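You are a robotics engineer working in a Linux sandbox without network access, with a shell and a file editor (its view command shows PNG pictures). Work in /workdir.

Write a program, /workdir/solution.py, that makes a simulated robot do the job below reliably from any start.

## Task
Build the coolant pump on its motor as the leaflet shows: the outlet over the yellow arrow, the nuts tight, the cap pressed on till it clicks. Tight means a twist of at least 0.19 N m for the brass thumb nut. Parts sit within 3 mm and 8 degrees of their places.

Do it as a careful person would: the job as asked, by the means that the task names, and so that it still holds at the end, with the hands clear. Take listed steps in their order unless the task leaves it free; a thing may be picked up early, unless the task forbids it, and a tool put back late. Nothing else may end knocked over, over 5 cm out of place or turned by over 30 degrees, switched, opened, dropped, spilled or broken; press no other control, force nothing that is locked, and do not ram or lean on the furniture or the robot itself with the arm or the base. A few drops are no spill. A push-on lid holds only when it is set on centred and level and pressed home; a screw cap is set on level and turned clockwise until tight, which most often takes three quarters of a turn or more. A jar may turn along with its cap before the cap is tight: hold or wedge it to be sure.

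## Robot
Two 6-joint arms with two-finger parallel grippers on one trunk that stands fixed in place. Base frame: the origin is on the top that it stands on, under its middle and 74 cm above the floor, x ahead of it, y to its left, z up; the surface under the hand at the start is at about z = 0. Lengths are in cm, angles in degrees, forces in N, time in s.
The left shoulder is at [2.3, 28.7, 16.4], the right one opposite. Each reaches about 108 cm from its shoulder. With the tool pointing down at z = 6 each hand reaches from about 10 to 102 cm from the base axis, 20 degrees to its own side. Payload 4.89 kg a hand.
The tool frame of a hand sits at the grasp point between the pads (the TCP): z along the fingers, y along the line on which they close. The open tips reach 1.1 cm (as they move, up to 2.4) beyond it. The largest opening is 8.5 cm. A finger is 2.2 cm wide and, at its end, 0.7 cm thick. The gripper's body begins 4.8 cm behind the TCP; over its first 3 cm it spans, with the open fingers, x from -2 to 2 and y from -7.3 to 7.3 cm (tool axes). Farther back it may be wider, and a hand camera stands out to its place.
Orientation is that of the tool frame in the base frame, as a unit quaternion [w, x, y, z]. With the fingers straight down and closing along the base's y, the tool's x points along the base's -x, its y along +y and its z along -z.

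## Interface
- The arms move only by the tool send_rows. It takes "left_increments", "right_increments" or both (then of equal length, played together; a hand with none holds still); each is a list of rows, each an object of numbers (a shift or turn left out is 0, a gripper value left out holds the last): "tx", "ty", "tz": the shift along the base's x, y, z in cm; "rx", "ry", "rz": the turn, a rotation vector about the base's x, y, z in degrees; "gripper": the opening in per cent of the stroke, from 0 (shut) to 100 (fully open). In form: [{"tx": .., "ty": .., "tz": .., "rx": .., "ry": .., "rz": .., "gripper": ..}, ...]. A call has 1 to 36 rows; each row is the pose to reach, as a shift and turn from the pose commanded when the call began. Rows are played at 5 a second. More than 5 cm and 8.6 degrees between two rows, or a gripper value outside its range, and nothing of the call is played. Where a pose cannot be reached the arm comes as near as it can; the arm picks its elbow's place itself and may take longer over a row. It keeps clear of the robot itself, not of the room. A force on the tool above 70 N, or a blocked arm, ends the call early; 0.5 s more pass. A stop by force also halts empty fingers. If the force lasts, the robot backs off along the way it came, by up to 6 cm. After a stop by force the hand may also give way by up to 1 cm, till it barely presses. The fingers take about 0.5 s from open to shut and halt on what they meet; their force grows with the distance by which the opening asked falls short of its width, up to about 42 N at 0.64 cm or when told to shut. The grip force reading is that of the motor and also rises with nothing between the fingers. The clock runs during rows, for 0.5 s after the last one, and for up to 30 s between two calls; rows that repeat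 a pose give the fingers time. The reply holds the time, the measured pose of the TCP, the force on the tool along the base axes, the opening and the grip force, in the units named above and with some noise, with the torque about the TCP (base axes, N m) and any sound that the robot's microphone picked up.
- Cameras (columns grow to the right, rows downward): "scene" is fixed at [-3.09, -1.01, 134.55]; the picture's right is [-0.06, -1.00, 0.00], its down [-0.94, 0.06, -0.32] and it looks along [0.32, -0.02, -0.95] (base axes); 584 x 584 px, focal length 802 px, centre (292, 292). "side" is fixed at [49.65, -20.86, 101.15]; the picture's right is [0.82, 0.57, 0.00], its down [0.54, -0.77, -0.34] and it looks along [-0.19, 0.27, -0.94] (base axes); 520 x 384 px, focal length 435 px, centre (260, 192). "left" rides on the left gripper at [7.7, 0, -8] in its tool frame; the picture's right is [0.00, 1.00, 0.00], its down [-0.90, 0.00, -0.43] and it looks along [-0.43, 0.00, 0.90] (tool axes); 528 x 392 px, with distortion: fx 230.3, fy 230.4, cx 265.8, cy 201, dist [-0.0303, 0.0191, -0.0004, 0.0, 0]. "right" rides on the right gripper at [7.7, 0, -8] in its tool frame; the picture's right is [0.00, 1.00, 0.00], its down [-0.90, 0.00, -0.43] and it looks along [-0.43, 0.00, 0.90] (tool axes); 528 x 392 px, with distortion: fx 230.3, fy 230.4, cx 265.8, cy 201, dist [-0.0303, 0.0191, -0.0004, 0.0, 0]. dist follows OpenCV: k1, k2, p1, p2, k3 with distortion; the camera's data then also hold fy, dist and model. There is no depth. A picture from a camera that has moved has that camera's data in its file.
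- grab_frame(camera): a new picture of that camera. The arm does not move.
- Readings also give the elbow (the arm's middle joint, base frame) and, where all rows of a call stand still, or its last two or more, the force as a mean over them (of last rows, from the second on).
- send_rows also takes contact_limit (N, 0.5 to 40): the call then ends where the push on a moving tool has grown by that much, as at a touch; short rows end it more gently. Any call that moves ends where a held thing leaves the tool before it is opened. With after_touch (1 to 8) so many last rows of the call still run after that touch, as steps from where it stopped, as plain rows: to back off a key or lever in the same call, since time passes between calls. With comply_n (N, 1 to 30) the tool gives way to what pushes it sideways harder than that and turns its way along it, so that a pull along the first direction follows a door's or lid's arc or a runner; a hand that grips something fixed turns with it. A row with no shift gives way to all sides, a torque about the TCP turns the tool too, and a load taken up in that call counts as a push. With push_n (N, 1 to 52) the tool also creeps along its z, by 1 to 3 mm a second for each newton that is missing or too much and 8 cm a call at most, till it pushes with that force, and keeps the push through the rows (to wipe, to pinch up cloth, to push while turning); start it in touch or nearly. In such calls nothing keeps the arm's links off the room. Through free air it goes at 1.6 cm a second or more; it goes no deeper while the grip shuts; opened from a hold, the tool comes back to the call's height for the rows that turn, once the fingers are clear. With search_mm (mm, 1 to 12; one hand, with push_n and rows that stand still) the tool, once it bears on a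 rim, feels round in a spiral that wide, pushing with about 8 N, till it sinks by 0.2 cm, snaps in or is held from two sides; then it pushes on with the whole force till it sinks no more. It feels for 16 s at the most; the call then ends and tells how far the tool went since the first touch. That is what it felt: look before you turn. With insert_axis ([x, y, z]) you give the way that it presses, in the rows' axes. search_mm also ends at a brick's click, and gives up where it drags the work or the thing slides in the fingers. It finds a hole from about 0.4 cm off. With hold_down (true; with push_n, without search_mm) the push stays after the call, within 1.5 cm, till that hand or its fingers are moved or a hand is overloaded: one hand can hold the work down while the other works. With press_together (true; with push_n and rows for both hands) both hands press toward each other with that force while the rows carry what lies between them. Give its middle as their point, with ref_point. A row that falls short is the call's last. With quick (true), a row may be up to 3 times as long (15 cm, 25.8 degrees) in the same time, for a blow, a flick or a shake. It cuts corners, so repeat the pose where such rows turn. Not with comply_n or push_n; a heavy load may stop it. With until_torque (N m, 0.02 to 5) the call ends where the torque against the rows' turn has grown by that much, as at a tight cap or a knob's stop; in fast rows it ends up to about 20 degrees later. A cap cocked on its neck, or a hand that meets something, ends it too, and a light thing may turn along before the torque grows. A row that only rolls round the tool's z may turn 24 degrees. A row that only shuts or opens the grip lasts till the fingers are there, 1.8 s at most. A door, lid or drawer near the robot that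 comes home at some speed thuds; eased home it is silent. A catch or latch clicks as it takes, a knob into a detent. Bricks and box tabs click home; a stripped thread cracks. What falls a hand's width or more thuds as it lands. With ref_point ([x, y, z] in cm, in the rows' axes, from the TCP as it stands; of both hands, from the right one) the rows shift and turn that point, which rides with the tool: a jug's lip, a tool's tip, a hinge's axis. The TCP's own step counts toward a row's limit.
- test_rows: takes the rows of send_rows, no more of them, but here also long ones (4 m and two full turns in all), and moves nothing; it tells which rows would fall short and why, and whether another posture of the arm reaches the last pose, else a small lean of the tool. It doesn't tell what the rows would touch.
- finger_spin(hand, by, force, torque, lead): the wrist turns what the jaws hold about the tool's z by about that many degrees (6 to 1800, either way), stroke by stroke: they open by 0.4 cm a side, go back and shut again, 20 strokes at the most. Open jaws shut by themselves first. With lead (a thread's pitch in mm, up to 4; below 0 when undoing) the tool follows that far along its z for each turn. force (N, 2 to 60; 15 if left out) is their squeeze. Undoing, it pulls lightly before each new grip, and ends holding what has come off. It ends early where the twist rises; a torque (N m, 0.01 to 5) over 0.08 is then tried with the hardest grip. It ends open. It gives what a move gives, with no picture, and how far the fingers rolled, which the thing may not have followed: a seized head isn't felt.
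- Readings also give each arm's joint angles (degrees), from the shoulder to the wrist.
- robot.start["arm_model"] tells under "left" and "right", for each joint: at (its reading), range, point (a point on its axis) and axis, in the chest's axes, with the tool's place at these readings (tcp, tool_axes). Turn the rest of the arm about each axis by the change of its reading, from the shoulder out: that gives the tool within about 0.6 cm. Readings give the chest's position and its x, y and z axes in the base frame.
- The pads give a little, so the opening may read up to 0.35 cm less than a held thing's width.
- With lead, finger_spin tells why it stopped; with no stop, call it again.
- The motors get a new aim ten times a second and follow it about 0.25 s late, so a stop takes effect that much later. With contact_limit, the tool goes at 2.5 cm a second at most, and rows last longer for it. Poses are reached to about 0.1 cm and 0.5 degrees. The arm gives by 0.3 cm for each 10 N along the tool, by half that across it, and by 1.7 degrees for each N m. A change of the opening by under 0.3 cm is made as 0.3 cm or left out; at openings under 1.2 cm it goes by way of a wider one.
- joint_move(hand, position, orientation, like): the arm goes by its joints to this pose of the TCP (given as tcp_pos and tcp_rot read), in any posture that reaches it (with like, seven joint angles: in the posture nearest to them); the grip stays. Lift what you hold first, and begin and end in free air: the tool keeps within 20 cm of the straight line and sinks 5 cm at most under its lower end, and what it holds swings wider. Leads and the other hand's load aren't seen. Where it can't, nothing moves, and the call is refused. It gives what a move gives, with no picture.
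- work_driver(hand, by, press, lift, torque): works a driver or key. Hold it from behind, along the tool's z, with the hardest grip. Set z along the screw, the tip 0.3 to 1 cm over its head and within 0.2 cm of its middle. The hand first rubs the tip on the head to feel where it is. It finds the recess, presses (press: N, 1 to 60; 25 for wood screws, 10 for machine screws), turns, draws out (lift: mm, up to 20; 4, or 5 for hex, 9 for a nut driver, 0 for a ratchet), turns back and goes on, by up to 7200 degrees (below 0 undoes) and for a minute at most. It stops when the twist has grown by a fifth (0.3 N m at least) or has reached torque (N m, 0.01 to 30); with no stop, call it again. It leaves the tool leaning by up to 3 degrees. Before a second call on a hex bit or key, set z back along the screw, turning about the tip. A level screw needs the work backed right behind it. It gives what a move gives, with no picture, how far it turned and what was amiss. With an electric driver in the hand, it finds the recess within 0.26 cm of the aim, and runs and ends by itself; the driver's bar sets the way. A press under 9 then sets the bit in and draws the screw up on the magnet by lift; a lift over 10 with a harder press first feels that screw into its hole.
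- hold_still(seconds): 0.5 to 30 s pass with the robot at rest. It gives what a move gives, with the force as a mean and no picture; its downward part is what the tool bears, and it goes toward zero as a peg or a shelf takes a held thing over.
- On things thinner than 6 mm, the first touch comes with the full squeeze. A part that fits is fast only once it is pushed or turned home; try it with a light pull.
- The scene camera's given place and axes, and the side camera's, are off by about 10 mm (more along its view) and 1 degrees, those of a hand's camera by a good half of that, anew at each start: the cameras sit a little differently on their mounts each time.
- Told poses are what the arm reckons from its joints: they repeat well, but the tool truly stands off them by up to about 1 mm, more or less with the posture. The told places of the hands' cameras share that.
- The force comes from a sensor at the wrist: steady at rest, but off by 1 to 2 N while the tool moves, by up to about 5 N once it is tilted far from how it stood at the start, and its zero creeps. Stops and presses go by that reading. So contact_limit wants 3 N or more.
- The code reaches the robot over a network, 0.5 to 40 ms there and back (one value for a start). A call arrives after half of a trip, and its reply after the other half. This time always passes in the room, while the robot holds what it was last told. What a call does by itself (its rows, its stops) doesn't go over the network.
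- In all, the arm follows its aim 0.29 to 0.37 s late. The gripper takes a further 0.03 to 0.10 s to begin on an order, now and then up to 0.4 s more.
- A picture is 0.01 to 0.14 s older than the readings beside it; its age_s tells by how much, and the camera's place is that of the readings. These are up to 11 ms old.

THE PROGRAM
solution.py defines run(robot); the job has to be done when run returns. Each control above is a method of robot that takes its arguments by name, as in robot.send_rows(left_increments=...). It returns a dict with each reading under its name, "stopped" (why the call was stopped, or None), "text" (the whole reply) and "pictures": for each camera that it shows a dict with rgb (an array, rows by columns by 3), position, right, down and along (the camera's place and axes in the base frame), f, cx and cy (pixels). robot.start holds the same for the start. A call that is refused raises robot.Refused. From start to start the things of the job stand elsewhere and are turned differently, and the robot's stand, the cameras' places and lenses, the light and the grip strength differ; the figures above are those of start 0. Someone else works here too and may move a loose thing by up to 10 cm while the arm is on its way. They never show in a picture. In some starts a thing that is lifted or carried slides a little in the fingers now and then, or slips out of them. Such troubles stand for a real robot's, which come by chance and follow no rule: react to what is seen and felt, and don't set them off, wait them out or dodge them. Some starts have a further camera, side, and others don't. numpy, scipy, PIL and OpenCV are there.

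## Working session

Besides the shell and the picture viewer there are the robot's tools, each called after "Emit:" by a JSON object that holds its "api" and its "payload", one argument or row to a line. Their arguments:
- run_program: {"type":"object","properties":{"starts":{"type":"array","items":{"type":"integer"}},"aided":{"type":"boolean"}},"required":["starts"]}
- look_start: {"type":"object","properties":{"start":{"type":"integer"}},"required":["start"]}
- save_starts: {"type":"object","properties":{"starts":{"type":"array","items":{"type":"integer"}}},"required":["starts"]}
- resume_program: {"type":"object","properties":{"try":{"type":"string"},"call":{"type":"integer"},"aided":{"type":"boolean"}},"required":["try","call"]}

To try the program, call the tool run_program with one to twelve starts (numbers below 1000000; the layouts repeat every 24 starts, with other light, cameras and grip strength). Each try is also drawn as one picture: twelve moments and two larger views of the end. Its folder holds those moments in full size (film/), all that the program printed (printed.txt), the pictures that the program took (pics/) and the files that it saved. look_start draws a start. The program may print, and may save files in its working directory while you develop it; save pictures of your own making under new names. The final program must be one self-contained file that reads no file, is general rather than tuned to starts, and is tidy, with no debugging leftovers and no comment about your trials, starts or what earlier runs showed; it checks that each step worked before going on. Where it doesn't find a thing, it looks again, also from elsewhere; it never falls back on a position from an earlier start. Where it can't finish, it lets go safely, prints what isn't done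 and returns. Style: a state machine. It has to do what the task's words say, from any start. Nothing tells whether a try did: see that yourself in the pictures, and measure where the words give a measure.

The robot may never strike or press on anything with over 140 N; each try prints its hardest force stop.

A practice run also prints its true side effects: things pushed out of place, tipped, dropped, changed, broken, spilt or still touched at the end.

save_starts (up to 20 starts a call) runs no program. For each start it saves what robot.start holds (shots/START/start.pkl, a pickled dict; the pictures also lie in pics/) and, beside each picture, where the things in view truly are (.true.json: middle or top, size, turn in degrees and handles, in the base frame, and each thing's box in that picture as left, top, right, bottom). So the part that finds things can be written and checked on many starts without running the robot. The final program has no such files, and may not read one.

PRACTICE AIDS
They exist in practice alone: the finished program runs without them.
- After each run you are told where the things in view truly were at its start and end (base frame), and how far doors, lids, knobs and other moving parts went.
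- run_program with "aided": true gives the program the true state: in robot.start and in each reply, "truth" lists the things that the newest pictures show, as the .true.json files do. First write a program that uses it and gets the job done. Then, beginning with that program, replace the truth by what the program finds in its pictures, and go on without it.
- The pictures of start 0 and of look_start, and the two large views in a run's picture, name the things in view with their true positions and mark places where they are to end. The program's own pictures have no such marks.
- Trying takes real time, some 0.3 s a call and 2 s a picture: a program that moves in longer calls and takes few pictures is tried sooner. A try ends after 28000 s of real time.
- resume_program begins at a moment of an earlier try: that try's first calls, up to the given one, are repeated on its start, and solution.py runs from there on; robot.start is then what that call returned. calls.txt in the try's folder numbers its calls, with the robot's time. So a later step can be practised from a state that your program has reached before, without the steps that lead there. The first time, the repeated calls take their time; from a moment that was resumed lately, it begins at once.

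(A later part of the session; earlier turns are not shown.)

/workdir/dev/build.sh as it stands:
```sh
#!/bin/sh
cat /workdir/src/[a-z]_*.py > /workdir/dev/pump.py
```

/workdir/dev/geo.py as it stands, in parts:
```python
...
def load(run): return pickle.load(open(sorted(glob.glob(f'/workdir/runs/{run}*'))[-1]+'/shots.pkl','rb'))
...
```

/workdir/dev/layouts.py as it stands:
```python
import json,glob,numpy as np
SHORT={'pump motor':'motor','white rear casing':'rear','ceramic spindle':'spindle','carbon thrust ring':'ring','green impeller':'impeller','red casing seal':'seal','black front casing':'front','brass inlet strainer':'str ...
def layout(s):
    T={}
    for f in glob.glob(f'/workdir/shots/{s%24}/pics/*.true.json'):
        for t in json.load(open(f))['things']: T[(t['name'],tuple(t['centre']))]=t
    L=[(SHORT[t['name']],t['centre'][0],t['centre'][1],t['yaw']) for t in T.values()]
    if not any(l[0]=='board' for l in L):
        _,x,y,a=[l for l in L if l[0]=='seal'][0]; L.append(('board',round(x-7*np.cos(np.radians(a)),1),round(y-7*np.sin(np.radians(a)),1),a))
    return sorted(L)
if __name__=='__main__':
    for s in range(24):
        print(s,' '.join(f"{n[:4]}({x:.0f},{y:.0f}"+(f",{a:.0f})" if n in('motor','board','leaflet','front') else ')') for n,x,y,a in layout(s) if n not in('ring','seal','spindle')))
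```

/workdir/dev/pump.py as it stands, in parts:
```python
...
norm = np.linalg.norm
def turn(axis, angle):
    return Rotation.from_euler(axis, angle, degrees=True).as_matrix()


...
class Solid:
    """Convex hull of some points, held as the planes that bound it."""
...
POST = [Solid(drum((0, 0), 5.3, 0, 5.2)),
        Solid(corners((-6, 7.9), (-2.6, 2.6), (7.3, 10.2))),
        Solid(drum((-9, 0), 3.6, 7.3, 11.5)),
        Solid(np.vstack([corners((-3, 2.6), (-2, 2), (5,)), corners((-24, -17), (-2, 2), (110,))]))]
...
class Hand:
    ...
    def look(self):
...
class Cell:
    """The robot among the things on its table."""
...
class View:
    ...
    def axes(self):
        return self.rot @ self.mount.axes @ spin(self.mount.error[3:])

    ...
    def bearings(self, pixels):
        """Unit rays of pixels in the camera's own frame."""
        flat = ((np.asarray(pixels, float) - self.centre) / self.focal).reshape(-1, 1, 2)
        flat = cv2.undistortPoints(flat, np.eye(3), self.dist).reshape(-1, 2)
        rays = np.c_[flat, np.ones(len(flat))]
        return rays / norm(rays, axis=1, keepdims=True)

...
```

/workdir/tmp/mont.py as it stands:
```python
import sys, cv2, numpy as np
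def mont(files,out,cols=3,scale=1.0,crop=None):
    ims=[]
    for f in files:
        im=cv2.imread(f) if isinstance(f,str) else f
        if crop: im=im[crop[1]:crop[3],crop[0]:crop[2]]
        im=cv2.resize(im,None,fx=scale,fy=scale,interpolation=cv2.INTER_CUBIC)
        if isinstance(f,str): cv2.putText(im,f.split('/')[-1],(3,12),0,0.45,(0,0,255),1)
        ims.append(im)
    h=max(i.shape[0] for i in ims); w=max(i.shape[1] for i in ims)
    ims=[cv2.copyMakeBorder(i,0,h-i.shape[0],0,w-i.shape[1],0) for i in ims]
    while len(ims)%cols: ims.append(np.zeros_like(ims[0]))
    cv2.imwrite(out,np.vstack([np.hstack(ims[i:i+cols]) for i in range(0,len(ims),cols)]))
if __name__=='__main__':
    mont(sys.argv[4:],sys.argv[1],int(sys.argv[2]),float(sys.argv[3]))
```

Emit:
{"api": "run_program", "payload": {
  "starts": [0,4,8,9,14,16,17,18,20,21,23,3],
  "aided": false
}}

```text
start 0: the program ran to its end; ended at 38 s after 44 calls; force stops 0; side effects: none; picture: runs/023_start0/film.png
truly, at the start (base frame, cm): pump motor middle [44.3, -22.5, 8.9], turned -116.0 degrees; white rear casing middle [36.2, -8.8, 2.1], turned -138.0 degrees; ceramic spindle middle [30.8, 26.5, 3.4], turned -68.0 degrees; carbon thrust ring middle [30.6, 21.6, 1.7], turned -68.0 degrees; carbon thrust ring middle [34.5, 23.2, 1.7], turned -68.0 degrees; green impeller middle [27.5, -1.5, 1.5], turned 87.0 degrees; red casing seal middle [34.9, 16.3, 1.6], turned -68.0 degrees; black front casing middle [20.2, -16.2, 2.3], turned -163.0 degrees; brass inlet strainer middle [23.0, 5.8, 1.1], turned -51.0 degrees; brass thumb nut middle [44.5, -6.0, 0.8], turned -74.0 degrees; brass thumb nut middle [31.7, -21.7, 0.8], turned 28.0 degrees; brass thumb nut middle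 [21.8, -29.4, 0.8], turned -66.0 degrees; orange inlet cap middle [44.9, 0.2, 0.9], turned -149.0 degrees; pump leaflet middle [67.5, 0.9, 13.3], turned -97.0 degrees; pump parts board middle [32.3, 22.8, 1.1], turned -68.0 degrees
truly, at the end (base frame, cm): pump motor middle [44.3, -22.5, 8.9], turned -116.0 degrees; white rear casing middle [36.2, -8.8, 2.1], turned -138.0 degrees; ceramic spindle middle [30.8, 26.5, 3.4], turned -68.0 degrees; carbon thrust ring middle [30.6, 21.6, 1.7], turned -68.0 degrees; carbon thrust ring middle [34.5, 23.2, 1.7], turned -68.0 degrees; green impeller middle [27.5, -1.5, 1.5], turned 87.0 degrees; red casing seal middle [34.9, 16.3, 1.6], turned -68.0 degrees; black front casing middle [20.2, -16.2, 2.3], turned -163.0 degrees; brass inlet strainer middle [23.0, 5.8, 1.1], turned -51.0 degrees; brass thumb nut middle [44.5, -6.0, 0.8], turned -74.0 degrees; brass thumb nut middle [31.7, -21.7, 0.8], turned 28.0 degrees; brass thumb nut middle [21.8, -29.4, 0.8], turned -66.0 degrees; orange inlet cap middle [44.9, 0.2, 0.9], turned -149.0 degrees

start 4: the program ran to its end; ended at 36 s after 42 calls; force stops 0; side effects: none; picture: runs/023_start4/film.png
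truly, at the start (base frame, cm): pump motor middle [34.4, -21.9, 8.9], turned 14.0 degrees; white rear casing middle [22.5, -9.2, 2.1], turned 67.0 degrees; ceramic spindle middle [14.1, 13.2, 3.4], turned -29.0 degrees; carbon thrust ring middle [17.0, 9.3, 1.7], turned -29.0 degrees; carbon thrust ring middle [19.1, 13.0, 1.7], turned -29.0 degrees; green impeller middle [-5.1, 11.3, 1.5], turned -2.0 degrees; red casing seal middle [23.7, 7.9, 1.6], turned -29.0 degrees; black front casing middle [13.8, -29.3, 2.3], turned 56.0 degrees; brass inlet strainer middle [30.0, -1.7, 1.1], turned -178.0 degrees; brass thumb nut middle [49.8, -42.7, 0.8], turned 159.0 degrees; brass thumb nut middle [8.9, -10.5, 0.8], turned -47.0 degrees; brass thumb nut middle [45.3, -13.0, 0.8], turned 64.0 degrees; orange inlet cap middle [59.2, -35.4, 0.9], turned -56.0 degrees; pump leaflet middle [55.3, 2.1, 13.3], turned -42.0 degrees
truly, at the end (base frame, cm): pump motor middle [34.4, -21.9, 8.9], turned 14.0 degrees; white rear casing middle [22.5, -9.2, 2.1], turned 67.0 degrees; ceramic spindle middle [14.1, 13.2, 3.4], turned -29.0 degrees; carbon thrust ring middle [17.0, 9.3, 1.7], turned -29.0 degrees; carbon thrust ring middle [19.1, 13.0, 1.7], turned -29.0 degrees; green impeller middle [-5.1, 11.3, 1.5], turned -2.0 degrees; red casing seal middle [23.7, 7.9, 1.6], turned -29.0 degrees; black front casing middle [13.8, -29.3, 2.3], turned 56.0 degrees; brass inlet strainer middle [30.0, -1.7, 1.1], turned -178.0 degrees; brass thumb nut middle [49.8, -42.7, 0.8], turned 159.0 degrees; brass thumb nut middle [8.9, -10.5, 0.8], turned -47.0 degrees; brass thumb nut middle [45.3, -13.0, 0.8], turned 64.0 degrees; orange inlet cap middle [59.2, -35.4, 0.9], turned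 -56.0 degrees

start 8: the program ran to its end; ended at 37 s after 42 calls; force stops 0; side effects: none; picture: runs/023_start8/film.png
truly, at the start (base frame, cm): pump motor middle [23.2, -14.7, 8.9], turned 177.0 degrees; white rear casing middle [-3.9, -17.4, 2.1], turned -64.0 degrees; ceramic spindle middle [8.5, 5.7, 3.4], turned -45.0 degrees; carbon thrust ring middle [10.3, 1.1, 1.7], turned -45.0 degrees; carbon thrust ring middle [13.2, 4.0, 1.7], turned -45.0 degrees; green impeller middle [8.4, 19.0, 1.5], turned -33.0 degrees; red casing seal middle [16.3, -2.1, 1.6], turned -45.0 degrees; black front casing middle [32.5, -34.6, 2.3], turned -54.0 degrees; brass inlet strainer middle [7.9, -6.9, 1.1], turned 49.0 degrees; brass thumb nut middle [49.2, -52.6, 0.8], turned 177.0 degrees; brass thumb nut middle [39.0, -21.5, 0.8], turned -180.0 degrees; brass thumb nut middle [18.4, -24.6, 0.8], turned -35.0 degrees; orange inlet cap middle [54.7, -38.7, 0.9], turned -4.0 degrees; pump leaflet middle [48.2, -2.6, 13.3], turned -55.0 degrees
truly, at the end (base frame, cm): pump motor middle [23.2, -14.7, 8.9], turned 177.0 degrees; white rear casing middle [-3.9, -17.4, 2.1], turned -64.0 degrees; ceramic spindle middle [8.5, 5.7, 3.4], turned -45.0 degrees; carbon thrust ring middle [10.3, 1.1, 1.7], turned -45.0 degrees; carbon thrust ring middle [13.2, 4.0, 1.7], turned -45.0 degrees; green impeller middle [8.4, 19.0, 1.5], turned -33.0 degrees; red casing seal middle [16.3, -2.1, 1.6], turned -45.0 degrees; black front casing middle [32.5, -34.6, 2.3], turned -54.0 degrees; brass inlet strainer middle [7.9, -6.9, 1.1], turned 49.0 degrees; brass thumb nut middle [49.2, -52.6, 0.8], turned 177.0 degrees; brass thumb nut middle [39.0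, -21.5, 0.8], turned -180.0 degrees; brass thumb nut middle [18.4, -24.6, 0.8], turned -35.0 degrees; orange inlet cap middle [54.7, -38.7, 0.9], turned -4.0 degrees; pump parts board middle [11.3, 2.8, 1.1], turned -45.0 degrees

start 9: the program ran to its end; ended at 38 s after 42 calls; force stops 0; side effects: none; picture: runs/023_start9/film.png
truly, at the start (base frame, cm): pump motor middle [34.0, 19.8, 8.9], turned -179.0 degrees; white rear casing middle [13.5, 22.1, 2.1], turned 63.0 degrees; ceramic spindle middle [35.0, 43.0, 3.4], turned -90.0 degrees; carbon thrust ring middle [33.0, 38.5, 1.7], turned -90.0 degrees; carbon thrust ring middle [37.2, 38.5, 1.7], turned -90.0 degrees; green impeller middle [23.7, 51.6, 1.5], turned -175.0 degrees; red casing seal middle [35.0, 32.0, 1.6], turned -90.0 degrees; black front casing middle [18.4, -2.3, 2.3], turned -71.0 degrees; brass inlet strainer middle [43.1, 43.1, 1.1], turned -60.0 degrees; brass thumb nut middle [18.4, -13.6, 0.8], turned 28.0 degrees; brass thumb nut middle [47.7, 8.5, 0.8], turned 142.0 degrees; brass thumb nut middle [45.4, 13.1, 0.8], turned -89.0 degrees; orange inlet cap middle [29.5, 0.0, 0.9], turned 29.0 degrees; pump leaflet middle [61.8, 20.5, 13.3], turned -91.0 degrees
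truly, at the end (base frame, cm): pump motor middle [34.0, 19.8, 8.9], turned -179.0 degrees; white rear casing middle [13.5, 22.1, 2.1], turned 63.0 degrees; ceramic spindle middle [35.0, 43.0, 3.4], turned -90.0 degrees; carbon thrust ring middle [33.0, 38.5, 1.7], turned -90.0 degrees; carbon thrust ring middle [37.2, 38.5, 1.7], turned -90.0 degrees; green impeller middle [23.7, 51.6, 1.5], turned -175.0 degrees; red casing seal middle [35.0, 32.0, 1.6], turned -90.0 degrees; black front casing middle [18.4, -2.3, 2.3], turned -71.0 degrees; brass inlet strainer middle [43.1, 43.1, 1.1], turned -60.0 degrees; brass thumb nut middle [18.4, -13.6, 0.8], turned 28.0 degrees; brass thumb nut middle [47.7, 8.5, 0.8], turned 142.0 degrees; brass thumb nut middle [45.4, 13.1, 0.8], turned -89.0 degrees; orange inlet cap middle [29.5, 0.0, 0.9], turned 29.0 degrees

start 14: the program ran to its end; ended at 39 s after 44 calls; force stops 0; side effects: none; picture: runs/023_start14/film.png
truly, at the start (base frame, cm): pump motor middle [7.1, -14.6, 8.9], turned 146.0 degrees; white rear casing middle [42.9, -29.9, 2.1], turned 68.0 degrees; ceramic spindle middle [27.7, 15.9, 3.4], turned -102.0 degrees; carbon thrust ring middle [24.9, 11.9, 1.7], turned -102.0 degrees; carbon thrust ring middle [29.0, 11.0, 1.7], turned -102.0 degrees; green impeller middle [27.8, -20.1, 1.5], turned 99.0 degrees; red casing seal middle [25.5, 5.1, 1.6], turned -102.0 degrees; black front casing middle [18.2, -31.8, 2.3], turned 148.0 degrees; brass inlet strainer middle [40.5, 22.8, 1.1], turned -24.0 degrees; brass thumb nut middle [34.8, -15.0, 0.8], turned -44.0 degrees; brass thumb nut middle [35.9, -36.5, 0.8], turned 76.0 degrees; brass thumb nut middle [36.1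, -3.3, 0.8], turned -105.0 degrees; orange inlet cap middle [26.8, -44.0, 0.9], turned 166.0 degrees; pump leaflet middle [63.2, -25.0, 13.3], turned -80.0 degrees; pump parts board middle [26.9, 11.9, 1.1], turned -102.0 degrees
truly, at the end (base frame, cm): pump motor middle [7.1, -14.6, 8.9], turned 146.0 degrees; white rear casing middle [42.9, -29.9, 2.1], turned 68.0 degrees; ceramic spindle middle [27.7, 15.9, 3.4], turned -102.0 degrees; carbon thrust ring middle [24.9, 11.9, 1.7], turned -102.0 degrees; carbon thrust ring middle [29.0, 11.0, 1.7], turned -102.0 degrees; green impeller middle [27.8, -20.1, 1.5], turned 99.0 degrees; red casing seal middle [25.5, 5.1, 1.6], turned -102.0 degrees; black front casing middle [18.2, -31.8, 2.3], turned 148.0 degrees; brass inlet strainer middle [40.5, 22.8, 1.1], turned -24.0 degrees; brass thumb nut middle [34.8, -15.0, 0.8], turned -44.0 degrees; brass thumb nut middle [35.9, -36.5, 0.8], turned 76.0 degrees; brass thumb nut middle [36.1, -3.3, 0.8], turned -105.0 degrees; orange inlet cap middle [26.8, -44.0, 0.9], turned 166.0 degrees

start 16: the program ran to its end; ended at 37 s after 42 calls; force stops 0; side effects: none; picture: runs/023_start16/film.png
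truly, at the start (base frame, cm): pump motor middle [25.6, -9.0, 8.9], turned 39.0 degrees; white rear casing middle [8.9, -11.7, 2.1], turned -36.0 degrees; ceramic spindle middle [12.6, 9.3, 3.4], turned -44.0 degrees; carbon thrust ring middle [14.5, 4.8, 1.7], turned -44.0 degrees; carbon thrust ring middle [17.4, 7.8, 1.7], turned -44.0 degrees; green impeller middle [14.5, -5.8, 1.5], turned 178.0 degrees; red casing seal middle [20.6, 1.7, 1.6], turned -44.0 degrees; black front casing middle [34.7, -23.7, 2.3], turned -120.0 degrees; brass inlet strainer middle [27.2, 8.8, 1.1], turned 70.0 degrees; brass thumb nut middle [38.4, -6.6, 0.8], turned -9.0 degrees; brass thumb nut middle [64.8, -21.4, 0.8], turned -50.0 degrees; brass thumb nut middle [35.9, -35.8, 0.8], turned -151.0 degrees; orange inlet cap middle [51.0, -21.0, 0.9], turned -169.0 degrees; pump leaflet middle [52.3, 3.0, 13.3], turned -45.0 degrees; pump parts board middle [15.5, 6.5, 1.1], turned -44.0 degrees
truly, at the end (base frame, cm): pump motor middle [25.6, -9.0, 8.9], turned 39.0 degrees; white rear casing middle [8.9, -11.7, 2.1], turned -36.0 degrees; ceramic spindle middle [12.6, 9.3, 3.4], turned -44.0 degrees; carbon thrust ring middle [14.5, 4.8, 1.7], turned -44.0 degrees; carbon thrust ring middle [17.4, 7.8, 1.7], turned -44.0 degrees; green impeller middle [14.5, -5.8, 1.5], turned 178.0 degrees; red casing seal middle [20.6, 1.7, 1.6], turned -44.0 degrees; black front casing middle [34.7, -23.7, 2.3], turned -120.0 degrees; brass inlet strainer middle [27.2, 8.8, 1.1], turned 70.0 degrees; brass thumb nut middle [38.4, -6.6, 0.8], turned -9.0 degrees; brass thumb nut middle [64.8, -21.4, 0.8], turned -50.0 degrees; brass thumb nut middle [35.9, -35.8, 0.8], turned -151.0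 degrees; orange inlet cap middle [51.0, -21.0, 0.9], turned -169.0 degrees; pump parts board middle [15.5, 6.5, 1.1], turned -44.0 degrees

start 17: the program ran to its end; ended at 36 s after 42 calls; force stops 0; side effects: none; picture: runs/023_start17/film.png
truly, at the start (base frame, cm): pump motor middle [29.6, -16.4, 8.9], turned 133.0 degrees; white rear casing middle [-6.2, -8.2, 2.1], turned 121.0 degrees; ceramic spindle middle [9.6, 7.8, 3.4], turned -36.0 degrees; carbon thrust ring middle [12.1, 3.6, 1.7], turned -36.0 degrees; carbon thrust ring middle [14.5, 7.0, 1.7], turned -36.0 degrees; green impeller middle [21.4, 21.4, 1.5], turned -136.0 degrees; red casing seal middle [18.5, 1.4, 1.6], turned -36.0 degrees; black front casing middle [38.6, -27.8, 2.3], turned 7.0 degrees; brass inlet strainer middle [33.6, -3.3, 1.1], turned -30.0 degrees; brass thumb nut middle [55.7, -29.9, 0.8], turned 85.0 degrees; brass thumb nut middle [26.9, -5.6, 0.8], turned -122.0 degrees; brass thumb nut middle [31.6, -44.4, 0.8], turned 159.0 degrees; orange inlet cap middle [45.8, -16.5, 0.9], turned 178.0 degrees; pump leaflet middle [50.9, 9.7, 13.3], turned -34.0 degrees
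truly, at the end (base frame, cm): pump motor middle [29.6, -16.4, 8.9], turned 133.0 degrees; white rear casing middle [-6.2, -8.2, 2.1], turned 121.0 degrees; ceramic spindle middle [9.6, 7.8, 3.4], turned -36.0 degrees; carbon thrust ring middle [12.1, 3.6, 1.7], turned -36.0 degrees; carbon thrust ring middle [14.5, 7.0, 1.7], turned -36.0 degrees; green impeller middle [21.4, 21.4, 1.5], turned -136.0 degrees; red casing seal middle [18.5, 1.4, 1.6], turned -36.0 degrees; black front casing middle [38.6, -27.8, 2.3], turned 7.0 degrees; brass inlet strainer middle [33.6, -3.3, 1.1], turned -30.0 degrees; brass thumb nut middle [55.7, -29.9, 0.8], turned 85.0 degrees; brass thumb nut middle [26.9, -5.6, 0.8], turned -122.0 degrees; brass thumb nut middle [31.6, -44.4, 0.8], turned 159.0 degrees; orange inlet cap middle [45.8, -16.5, 0.9], turned 178.0 degrees; pump parts board middle [12.8, 5.5, 1.1], turned -36.0 degrees

start 18: the program ran to its end; ended at 36 s after 44 calls; force stops 0; side effects: none; picture: runs/023_start18/film.png
truly, at the start (base frame, cm): pump motor middle [26.6, -7.6, 8.9], turned -132.0 degrees; white rear casing middle [19.2, 13.6, 2.1], turned -162.0 degrees; ceramic spindle middle [5.7, 8.5, 3.4], turned -44.0 degrees; carbon thrust ring middle [7.5, 4.0, 1.7], turned -44.0 degrees; carbon thrust ring middle [10.5, 7.0, 1.7], turned -44.0 degrees; green impeller middle [-2.6, -10.1, 1.5], turned -177.0 degrees; red casing seal middle [13.6, 0.9, 1.6], turned -44.0 degrees; black front casing middle [7.6, -20.1, 2.3], turned 139.0 degrees; brass inlet strainer middle [12.0, -12.4, 1.1], turned -165.0 degrees; brass thumb nut middle [32.2, -19.2, 0.8], turned 21.0 degrees; brass thumb nut middle [53.1, -37.3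, 0.8], turned 22.0 degrees; brass thumb nut middle [48.4, -30.5, 0.8], turned -56.0 degrees; orange inlet cap middle [36.5, -35.0, 0.9], turned -125.0 degrees; pump leaflet middle [49.4, 0.7, 13.3], turned -47.0 degrees
truly, at the end (base frame, cm): pump motor middle [26.6, -7.6, 8.9], turned -132.0 degrees; white rear casing middle [19.2, 13.6, 2.1], turned -162.0 degrees; ceramic spindle middle [5.7, 8.5, 3.4], turned -44.0 degrees; carbon thrust ring middle [7.5, 4.0, 1.7], turned -44.0 degrees; carbon thrust ring middle [10.5, 7.0, 1.7], turned -44.0 degrees; green impeller middle [-2.6, -10.1, 1.5], turned -177.0 degrees; red casing seal middle [13.6, 0.9, 1.6], turned -44.0 degrees; black front casing middle [7.6, -20.1, 2.3], turned 139.0 degrees; brass inlet strainer middle [12.0, -12.4, 1.1], turned -165.0 degrees; brass thumb nut middle [32.2, -19.2, 0.8], turned 21.0 degrees; brass thumb nut middle [53.1, -37.3, 0.8], turned 22.0 degrees; brass thumb nut middle [48.4, -30.5, 0.8], turned -56.0 degrees; orange inlet cap middle [36.5, -35.0, 0.9], turned -125.0 degrees; pump parts board middle [8.6, 5.7, 1.1], turned -44.0 degrees

start 20: the program ran to its end; ended at 40 s after 44 calls; force stops 0; side effects: none; picture: runs/023_start20/film.png
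truly, at the start (base frame, cm): pump motor middle [30.1, 14.8, 8.9], turned -135.0 degrees; white rear casing middle [38.7, 38.8, 2.1], turned 53.0 degrees; ceramic spindle middle [49.0, 34.3, 3.4], turned -133.0 degrees; carbon thrust ring middle [44.5, 32.4, 1.7], turned -133.0 degrees; carbon thrust ring middle [47.5, 29.5, 1.7], turned -133.0 degrees; green impeller middle [46.2, 48.6, 1.5], turned -177.0 degrees; red casing seal middle [41.5, 26.3, 1.6], turned -133.0 degrees; black front casing middle [8.1, 17.2, 2.3], turned 38.0 degrees; brass inlet strainer middle [39.3, 10.1, 1.1], turned -160.0 degrees; brass thumb nut middle [25.5, -0.6, 0.8], turned 26.0 degrees; brass thumb nut middle [21.2, -7.4, 0.8], turned -120.0 degrees; brass thumb nut middle [13.5, 10.4, 0.8], turned 52.0 degrees; orange inlet cap middle [9.0, -4.2, 0.9], turned -138.0 degrees; pump leaflet middle [53.3, 0.4, 13.3], turned -142.0 degrees; pump parts board middle [46.3, 31.4, 1.1], turned -133.0 degrees
truly, at the end (base frame, cm): pump motor middle [30.1, 14.8, 8.9], turned -135.0 degrees; white rear casing middle [38.7, 38.8, 2.1], turned 53.0 degrees; ceramic spindle middle [49.0, 34.3, 3.4], turned -133.0 degrees; carbon thrust ring middle [44.5, 32.4, 1.7], turned -133.0 degrees; carbon thrust ring middle [47.5, 29.5, 1.7], turned -133.0 degrees; green impeller middle [46.2, 48.6, 1.5], turned -177.0 degrees; red casing seal middle [41.5, 26.3, 1.6], turned -133.0 degrees; black front casing middle [8.1, 17.2, 2.3], turned 38.0 degrees; brass inlet strainer middle [39.3, 10.1, 1.1], turned -160.0 degrees; brass thumb nut middle [25.5, -0.6, 0.8], turned 26.0 degrees; brass thumb nut middle [21.2, -7.4, 0.8], turned -120.0 degrees; brass thumb nut middle [13.5, 10.4,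 0.8], turned 52.0 degrees; orange inlet cap middle [9.0, -4.2, 0.9], turned -138.0 degrees

start 21: the program ran to its end; ended at 36 s after 42 calls; force stops 0; side effects: none; picture: runs/023_start21/film.png
truly, at the start (base frame, cm): pump motor middle [20.4, -32.5, 8.9], turned -131.0 degrees; white rear casing middle [41.8, -9.8, 2.1], turned -138.0 degrees; ceramic spindle middle [41.8, 23.7, 3.4], turned -90.0 degrees; carbon thrust ring middle [39.8, 19.2, 1.7], turned -90.0 degrees; carbon thrust ring middle [44.0, 19.2, 1.7], turned -90.0 degrees; green impeller middle [18.2, 24.0, 1.5], turned 155.0 degrees; red casing seal middle [41.8, 12.7, 1.6], turned -90.0 degrees; black front casing middle [15.4, 1.9, 2.3], turned 90.0 degrees; brass inlet strainer middle [26.9, 28.1, 1.1], turned -52.0 degrees; brass thumb nut middle [33.2, 5.8, 0.8], turned -84.0 degrees; brass thumb nut middle [35.7, -27.1, 0.8], turned 132.0 degrees; brass thumb nut middle [34.5, -9.3, 0.8], turned 103.0 degrees; orange inlet cap middle [27.7, -4.9, 0.9], turned -82.0 degrees; pump leaflet middle [67.7, 0.0, 13.3], turned -96.0 degrees; pump parts board middle [41.8, 19.7, 1.1], turned -90.0 degrees
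truly, at the end (base frame, cm): pump motor middle [20.4, -32.5, 8.9], turned -131.0 degrees; white rear casing middle [41.8, -9.8, 2.1], turned -138.0 degrees; ceramic spindle middle [41.8, 23.7, 3.4], turned -90.0 degrees; carbon thrust ring middle [39.8, 19.2, 1.7], turned -90.0 degrees; carbon thrust ring middle [44.0, 19.2, 1.7], turned -90.0 degrees; green impeller middle [18.2, 24.0, 1.5], turned 155.0 degrees; red casing seal middle [41.8, 12.7, 1.6], turned -90.0 degrees; black front casing middle [15.4, 1.9, 2.3], turned 90.0 degrees; brass inlet strainer middle [26.9, 28.1, 1.1], turned -52.0 degrees; brass thumb nut middle [33.2, 5.8, 0.8], turned -84.0 degrees; brass thumb nut middle [35.7, -27.1, 0.8], turned 132.0 degrees; brass thumb nut middle [34.5, -9.3, 0.8], turned 103.0 degrees; orange inlet cap middle [27.7, -4.9, 0.9], turned -82.0 degrees

start 23: the program ran to its end; ended at 38 s after 43 calls; force stops 0; side effects: none; picture: runs/023_start23/film.png
truly, at the start (base frame, cm): pump motor middle [11.2, -15.2, 8.9], turned 80.0 degrees; white rear casing middle [-6.7, -8.8, 2.1], turned -12.0 degrees; ceramic spindle middle [7.3, 8.0, 3.4], turned -44.0 degrees; carbon thrust ring middle [9.1, 3.4, 1.7], turned -44.0 degrees; carbon thrust ring middle [12.0, 6.5, 1.7], turned -44.0 degrees; green impeller middle [20.0, 7.8, 1.5], turned 56.0 degrees; red casing seal middle [15.2, 0.4, 1.6], turned -44.0 degrees; black front casing middle [30.6, -29.2, 2.3], turned 44.0 degrees; brass inlet strainer middle [28.5, -15.1, 1.1], turned 175.0 degrees; brass thumb nut middle [37.0, -17.5, 0.8], turned 115.0 degrees; brass thumb nut middle [25.1, -11.1, 0.8], turned -49.0 degrees; brass thumb nut middle [42.9, -28.5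, 0.8], turned 73.0 degrees; orange inlet cap middle [39.5, -35.6, 0.9], turned 123.0 degrees; pump leaflet middle [48.6, 5.4, 13.3], turned -38.0 degrees
truly, at the end (base frame, cm): pump motor middle [11.2, -15.2, 8.9], turned 80.0 degrees; white rear casing middle [-6.7, -8.8, 2.1], turned -12.0 degrees; ceramic spindle middle [7.3, 8.0, 3.4], turned -44.0 degrees; carbon thrust ring middle [9.1, 3.4, 1.7], turned -44.0 degrees; carbon thrust ring middle [12.0, 6.5, 1.7], turned -44.0 degrees; green impeller middle [20.0, 7.8, 1.5], turned 56.0 degrees; red casing seal middle [15.2, 0.4, 1.6], turned -44.0 degrees; black front casing middle [30.6, -29.2, 2.3], turned 44.0 degrees; brass inlet strainer middle [28.5, -15.1, 1.1], turned 175.0 degrees; brass thumb nut middle [37.0, -17.5, 0.8], turned 115.0 degrees; brass thumb nut middle [25.1, -11.1, 0.8], turned -49.0 degrees; brass thumb nut middle [42.9, -28.5, 0.8], turned 73.0 degrees; orange inlet cap middle [39.5, -35.6, 0.9], turned 123.0 degrees; pump parts board middle [10.2, 5.2, 1.1], turned -44.0 degrees

start 3: the program ran to its end; ended at 39 s after 44 calls; force stops 0; side effects: none; picture: runs/023_start3/film.png
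truly, at the start (base frame, cm): pump motor middle [29.1, 15.6, 8.9], turned 78.0 degrees; white rear casing middle [8.4, 28.3, 2.1], turned 88.0 degrees; ceramic spindle middle [36.1, 43.1, 3.4], turned -87.0 degrees; carbon thrust ring middle [34.3, 38.5, 1.7], turned -87.0 degrees; carbon thrust ring middle [38.5, 38.7, 1.7], turned -87.0 degrees; green impeller middle [27.6, 43.7, 1.5], turned -109.0 degrees; red casing seal middle [36.6, 32.1, 1.6], turned -87.0 degrees; black front casing middle [9.5, -13.3, 2.3], turned -166.0 degrees; brass inlet strainer middle [41.4, 18.9, 1.1], turned 56.0 degrees; brass thumb nut middle [29.4, 4.9, 0.8], turned 108.0 degrees; brass thumb nut middle [48.7, 3.7, 0.8], turned 47.0 degrees; brass thumb nut middle [47.0, -13.5, 0.8], turned -51.0 degrees; orange inlet cap middle [33.9, -21.7, 0.9], turned -162.0 degrees; pump leaflet middle [63.2, 4.6, 13.3], turned -93.0 degrees; pump parts board middle [36.3, 39.1, 1.1], turned -87.0 degrees
truly, at the end (base frame, cm): pump motor middle [29.1, 15.6, 8.9], turned 78.0 degrees; white rear casing middle [8.4, 28.3, 2.1], turned 88.0 degrees; ceramic spindle middle [36.1, 43.1, 3.4], turned -87.0 degrees; carbon thrust ring middle [34.3, 38.5, 1.7], turned -87.0 degrees; carbon thrust ring middle [38.5, 38.7, 1.7], turned -87.0 degrees; green impeller middle [27.6, 43.7, 1.5], turned -109.0 degrees; red casing seal middle [36.6, 32.1, 1.6], turned -87.0 degrees; black front casing middle [9.5, -13.3, 2.3], turned -166.0 degrees; brass inlet strainer middle [41.4, 18.9, 1.1], turned 56.0 degrees; brass thumb nut middle [29.4, 4.9, 0.8], turned 108.0 degrees; brass thumb nut middle [48.7, 3.7, 0.8], turned 47.0 degrees; brass thumb nut middle [47.0, -13.5, 0.8], turned -51.0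 degrees; orange inlet cap middle [33.9, -21.7, 0.9], turned -162.0 degrees
```

```bash
cd /workdir; ls -la --time-style=full-iso runs/023*/survey.pkl
```

```text
-rw-r--r-- 1 agent agent 9102079 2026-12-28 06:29:00.063724403 +0000 runs/023_start0/survey.pkl
-rw-r--r-- 1 agent agent 9101820 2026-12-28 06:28:50.204801382 +0000 runs/023_start14/survey.pkl
-rw-r--r-- 1 agent agent 9102036 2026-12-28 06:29:12.303021441 +0000 runs/023_start16/survey.pkl
-rw-r--r-- 1 agent agent 9101913 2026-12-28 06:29:15.853825502 +0000 runs/023_start17/survey.pkl
-rw-r--r-- 1 agent agent 9101947 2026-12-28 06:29:12.663020457 +0000 runs/023_start18/survey.pkl
-rw-r--r-- 1 agent agent 9101894 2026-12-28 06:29:14.663675678 +0000 runs/023_start20/survey.pkl
-rw-r--r-- 1 agent agent 9101883 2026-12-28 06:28:57.478505002 +0000 runs/023_start21/survey.pkl
-rw-r--r-- 1 agent agent 9101920 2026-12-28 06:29:01.492583952 +0000 runs/023_start23/survey.pkl
-rw-r--r-- 1 agent agent 9102037 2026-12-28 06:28:45.502504429 +0000 runs/023_start3/survey.pkl
-rw-r--r-- 1 agent agent 9101920 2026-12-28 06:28:47.043090870 +0000 runs/023_start4/survey.pkl
-rw-r--r-- 1 agent agent 9101898 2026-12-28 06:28:48.196299109 +0000 runs/023_start8/survey.pkl
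-rw-r--r-- 1 agent agent 9102086 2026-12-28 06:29:01.483221448 +0000 runs/023_start9/survey.pkl
```

```bash
cd /workdir; cat > tmp/sv.py <<'E'
import pickle,sys,cv2,numpy as np
sys.path.insert(0,'/workdir/tmp')
from mont import mont
D=pickle.load(open(f'/workdir/runs/{sys.argv[1]}/survey.pkl','rb'))['shots']
mont([np.ascontiguousarray(d['picture']['rgb'][:,:,::-1]) for d in D],'/workdir/tmp/o.png',4,0.95)
E
python3 tmp/sv.py 023_start18
```

```text
(no output)
```

View /workdir/tmp/o.png

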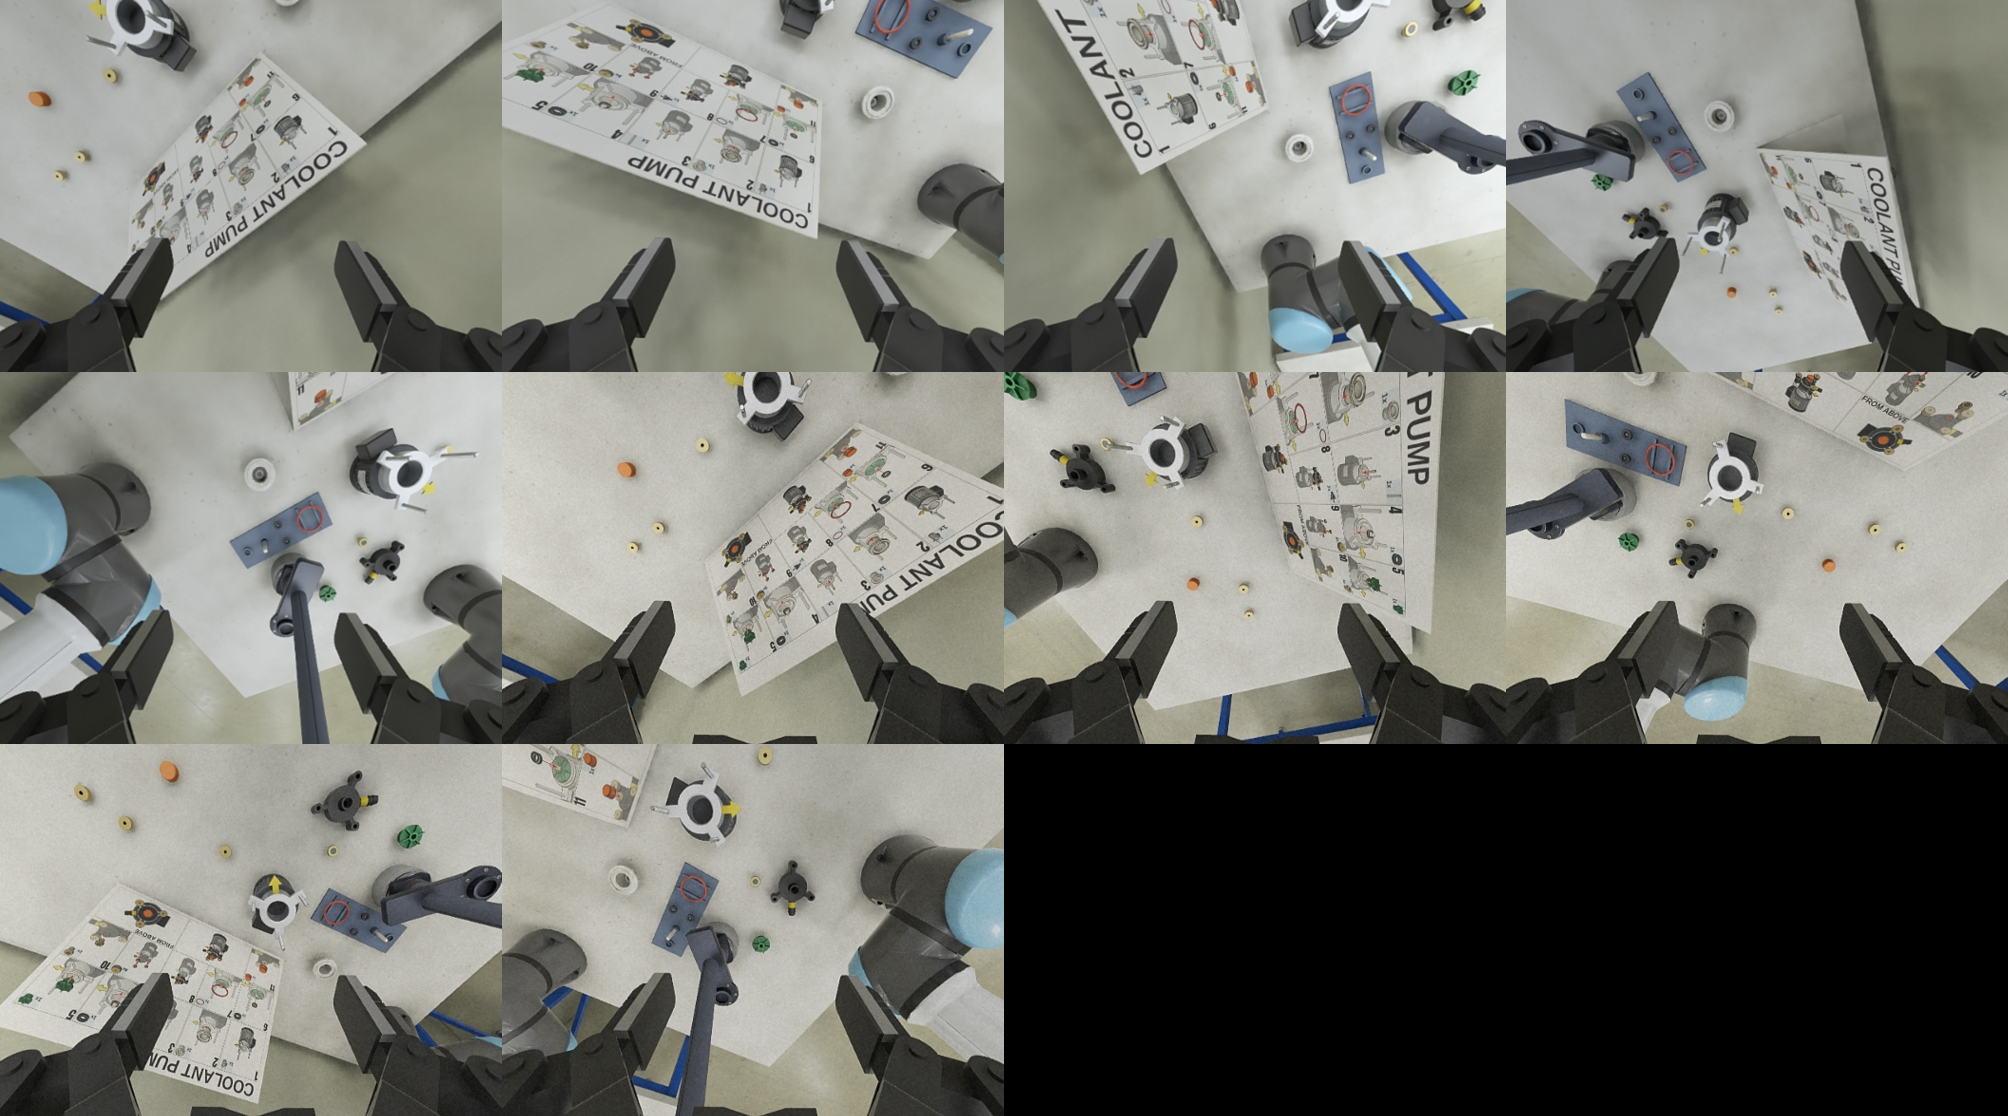

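```bash
cd /workdir; cat > dev/offline.py <<'E'
import sys,pickle,glob,time; sys.path[:0]=['/workdir/dev','/workdir/tmp']
from pump import *
from layouts import layout
from mont import mont
np.set_printoptions(suppress=True,precision=3,linewidth=170)
class Fake:
    Refused=RuntimeError
    def __init__(s,start): s.start=start
    def grab_frame(s,camera): return dict(pictures={camera:s.pic})
def load(path):
    D=pickle.load(open(path,'rb')); r=Fake(D['start']); cell=Cell(r); V=[]
    for d in D['shots']:
        cell.reply=d['reply']; r.pic=d['picture']
        V.append(next(h for h in cell.hands if h.name==d['hand']).look())
    return cell,V
def surveys(pat='0*'):
    for f in sorted(glob.glob(f'/workdir/runs/{pat}/survey.pkl')): yield int(f.split('start')[1].split('/')[0]),f
def bgr(v): return np.ascontiguousarray(v.rgb[:,:,::-1])
E
cat >> src/c_pictures.py <<'E'

    def robot_mask(self):
        """The pixels that show the fingers, the arms or the post."""
        mask = np.zeros(self.rgb.shape[:2], np.uint8)
        outlines = [self.tcp + solid.points @ self.rot.T for solid in self.fingers]
        shell = Solid.BEVELS / norm(Solid.BEVELS, axis=1, keepdims=True)
        outlines += [centre + 1.1 * radius * shell for centre, radius in zip(*self.arms)]
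        for points in outlines + [solid.points for solid in POST]:
            self.paint(mask, points)
        return cv2.dilate(mask, np.ones((7, 7), np.uint8)) > 0

    def paint(self, mask, points):
        """Marks the pixels that the convex hull of some points covers."""
        depth = (points - self.eye) @ self.axes[:, 2] - 2
        front, back = depth > 0, depth <= 0
        if front.any():
            share = (depth[front, None] / (depth[front, None] - depth[back]))[..., None]
            cuts = points[front, None] + share * (points[back] - points[front, None])
            local = (np.vstack([points[front], cuts.reshape(-1, 3)]) - self.eye) @ self.axes
            pixels = local[:, :2] / local[:, 2:] * self.focal + self.centre
            cv2.fillConvexPoly(mask, cv2.convexHull(pixels.round().astype(np.int32)), 1)


def match_features(views):
    """Pairs of rays (view, ray, view, ray) to the same bit of texture."""
    sift = cv2.SIFT_create(900, contrastThreshold=0.012, enable_precise_upscale=True)
    found = []
    for view in views:
        grey = cv2.cvtColor(view.rgb, cv2.COLOR_RGB2GRAY)
        keys, traits = sift.detectAndCompute(grey, (~view.robot_mask()).astype(np.uint8))
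        found.append((view.bearings([key.pt for key in keys]), traits) if len(keys) > 5 else None)
    pairs = []
    for a, b in itertools.combinations([i for i, item in enumerate(found) if item], 2):
        for best, second in cv2.BFMatcher().knnMatch(found[a][1], found[b][1], 2):
            if best.distance < 0.8 * second.distance:
                pairs.append((a, *found[a][0][best.queryIdx], b, *found[b][0][best.trainIdx]))
    return np.reshape(pairs, (-1, 2, 4))


def triangulate(views, pairs):
    """Where pairs of rays meet, by how many pixels they miss, and pixels per cm of height."""
    index = pairs[..., 0].astype(int)
    eyes = np.array([view.eye for view in views])[index]
    rays = np.einsum('nkij,nkj->nki', np.array([view.axes for view in views])[index], pairs[..., 1:])
    normal = np.cross(rays[:, 0], rays[:, 1])
    sine = norm(normal, axis=1) + 1e-9
    base = eyes[:, 1] - eyes[:, 0]
    ranges = (np.cross(base[:, None], rays[:, ::-1]) * normal[:, None]).sum(-1) / sine[:, None] ** 2
    scale = views[0].focal[0] / np.clip(norm(ranges, axis=1), 20, 150) * (ranges.min(1) > 10)
    miss = (base * normal).sum(1) / sine * scale + 99 * (scale == 0)
    return (eyes + ranges[..., None] * rays).mean(1), miss, sine * scale


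def calibrate(views):
    """Corrects the cameras' mounts so that the views agree and the table lies at z = 0.

    Returns the points of texture that were seen twice.
    """
    pairs = match_features(views)
    mounts = list(dict.fromkeys(view.mount for view in views))

    def residuals(errors, chosen, on_table):
        for mount, error in zip(mounts, errors.reshape(-1, 6)):
            mount.error = error
        points, miss, sharpness = triangulate(views, chosen)
        return np.r_[miss, (points[:, 2] * sharpness)[on_table], errors]

    for gate in (12., 4., 1.5, 1.):
        points, miss, sharpness = triangulate(views, pairs)
        good = (np.abs(miss) < gate) & (sharpness > 0.4) & (points[:, 2] > -8)
        on_table = (np.abs(points[:, 2] * sharpness) < gate) & (gate < 10)
        arguments = pairs[good], on_table[good]
        errors = least_squares(residuals, np.concatenate([mount.error for mount in mounts]),
                               args=arguments, loss='cauchy', f_scale=gate / 4).x
        residuals(errors, *arguments)
    points, miss, sharpness = triangulate(views, pairs)
    return points[(np.abs(miss) < 0.8) & (sharpness > 0.8)]
E
dev/build.sh; cat > tmp/a.py <<'E'
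exec(open('/workdir/dev/offline.py').read())
import pickle
print(pickle.load(open('tmp/calT_005.pkl','rb')))
ims=[];out={}
for s,f in surveys('023*'):
    cell,V=load(f); t=time.time(); P=calibrate(V); t=time.time()-t
    print(s,len(P),(abs(P[:,2])<.3).sum(),cell.hands[0].mount.error,cell.hands[1].mount.error,round(t,1))
    _,x,y,a=[l for l in layout(s) if l[0]=='leaflet'][0]
    Q=(P-[x,y,0])@turn('z',a); im=np.full((300,660,3),255,np.uint8)
    for q in Q:
        cv2.circle(im,(int(180+q[0]*6),int(240-q[2]*6)),1,(0,0,0),-1) if abs(q[1])<12 and abs(q[0])<29 else 0
        cv2.circle(im,(int(510+q[1]*6),int(240-q[2]*6)),1,(0,0,255),-1) if abs(q[0])<22 and abs(q[1])<24 else 0
    cv2.rectangle(im,(180-126,240-159),(180+126,240),(255,0,0)); cv2.rectangle(im,(510-58,240-159),(510+58,240),(255,0,0)); ims.append(im)
    k=(abs(Q[:,0])<21)&(abs(Q[:,1])<10)&(Q[:,2]>3); print('   ',np.polyfit(Q[k,2],Q[k,1],1))
    if s==18:
        m=[np.where(v.robot_mask()[...,None],bgr(v)//2+np.array([0,0,120],np.uint8),bgr(v)) for v in V[2:5]]; m=[cv2.resize(i,(404,300)) for i in m]
mont(ims+m,'tmp/o.png',3)
E
python3 tmp/a.py
```

```text
{'left': array([ 0.048, -0.414,  0.175,  0.374,  0.317,  0.522]), 'right': array([ 0.702, -0.299,  0.061, -0.022, -0.672,  0.351])}
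0 812 42 [0.359 0.256 2.274 0.418 0.107 0.518] [ 0.265  0.736  2.067 -0.024 -0.785  0.381] 0.9
    [ 0.584 -8.788]
14 682 44 [ 0.455 -0.394  0.06   0.34   0.502  0.034] [ 0.351 -0.306  0.568  0.136 -0.682  0.14 ] 0.7
    [ 0.577 -9.15 ]
16 1333 49 [-0.321 -0.489  1.611  0.073 -0.359 -0.026] [ 0.061  0.368  2.182 -0.323 -0.46   0.173] 0.8
    [ 0.554 -8.567]
17 1095 42 [ 0.44  -0.008  1.674  0.065 -0.029 -0.04 ] [ 0.241  0.346  0.416 -0.596 -0.022 -0.034] 0.8
    [ 0.567 -8.739]
18 1061 29 [ 0.015  0.022  1.332  0.235 -0.661 -0.57 ] [-0.377 -0.041  1.211  0.005 -0.246 -0.554] 0.7
    [ 0.564 -9.011]
20 973 34 [ 0.136 -0.619  2.149 -0.246 -0.298 -0.719] [ 0.328  0.508  1.059  0.423 -0.449  0.621] 0.7
    [ 0.552 -8.64 ]
21 591 37 [-0.041 -0.513  0.987  0.054  0.709 -0.166] [-0.361 -0.015  0.699 -0.012 -0.217  0.044] 0.7
    [ 0.574 -8.746]
23 1076 42 [ 0.713  0.562  1.265 -0.276  0.196 -0.303] [-0.495 -0.189  0.451 -0.634  0.543  0.06 ] 0.8
    [ 0.574 -8.978]
3 893 44 [-0.433 -0.129  2.759  0.365 -0.364  0.16 ] [-0.173 -0.284  1.14  -0.087  0.124  0.273] 0.8
    [ 0.568 -8.814]
4 840 31 [-0.333 -0.394  2.513  0.607 -0.181  0.013] [ 0.007 -0.562  2.182  0.074 -0.306 -0.326] 0.7
    [ 0.574 -8.863]
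8 1539 55 [-0.254 -0.399  1.536  0.205 -0.014  0.03 ] [ 0.428  0.093  1.869  0.592 -0.122 -0.296] 0.9
    [ 0.574 -8.802]
9 627 23 [-0.596  0.862  2.074  0.166  0.806  0.118] [ 1.271  0.501  0.849  0.347  0.249 -0.217] 0.7
    [ 0.548 -8.473]
```

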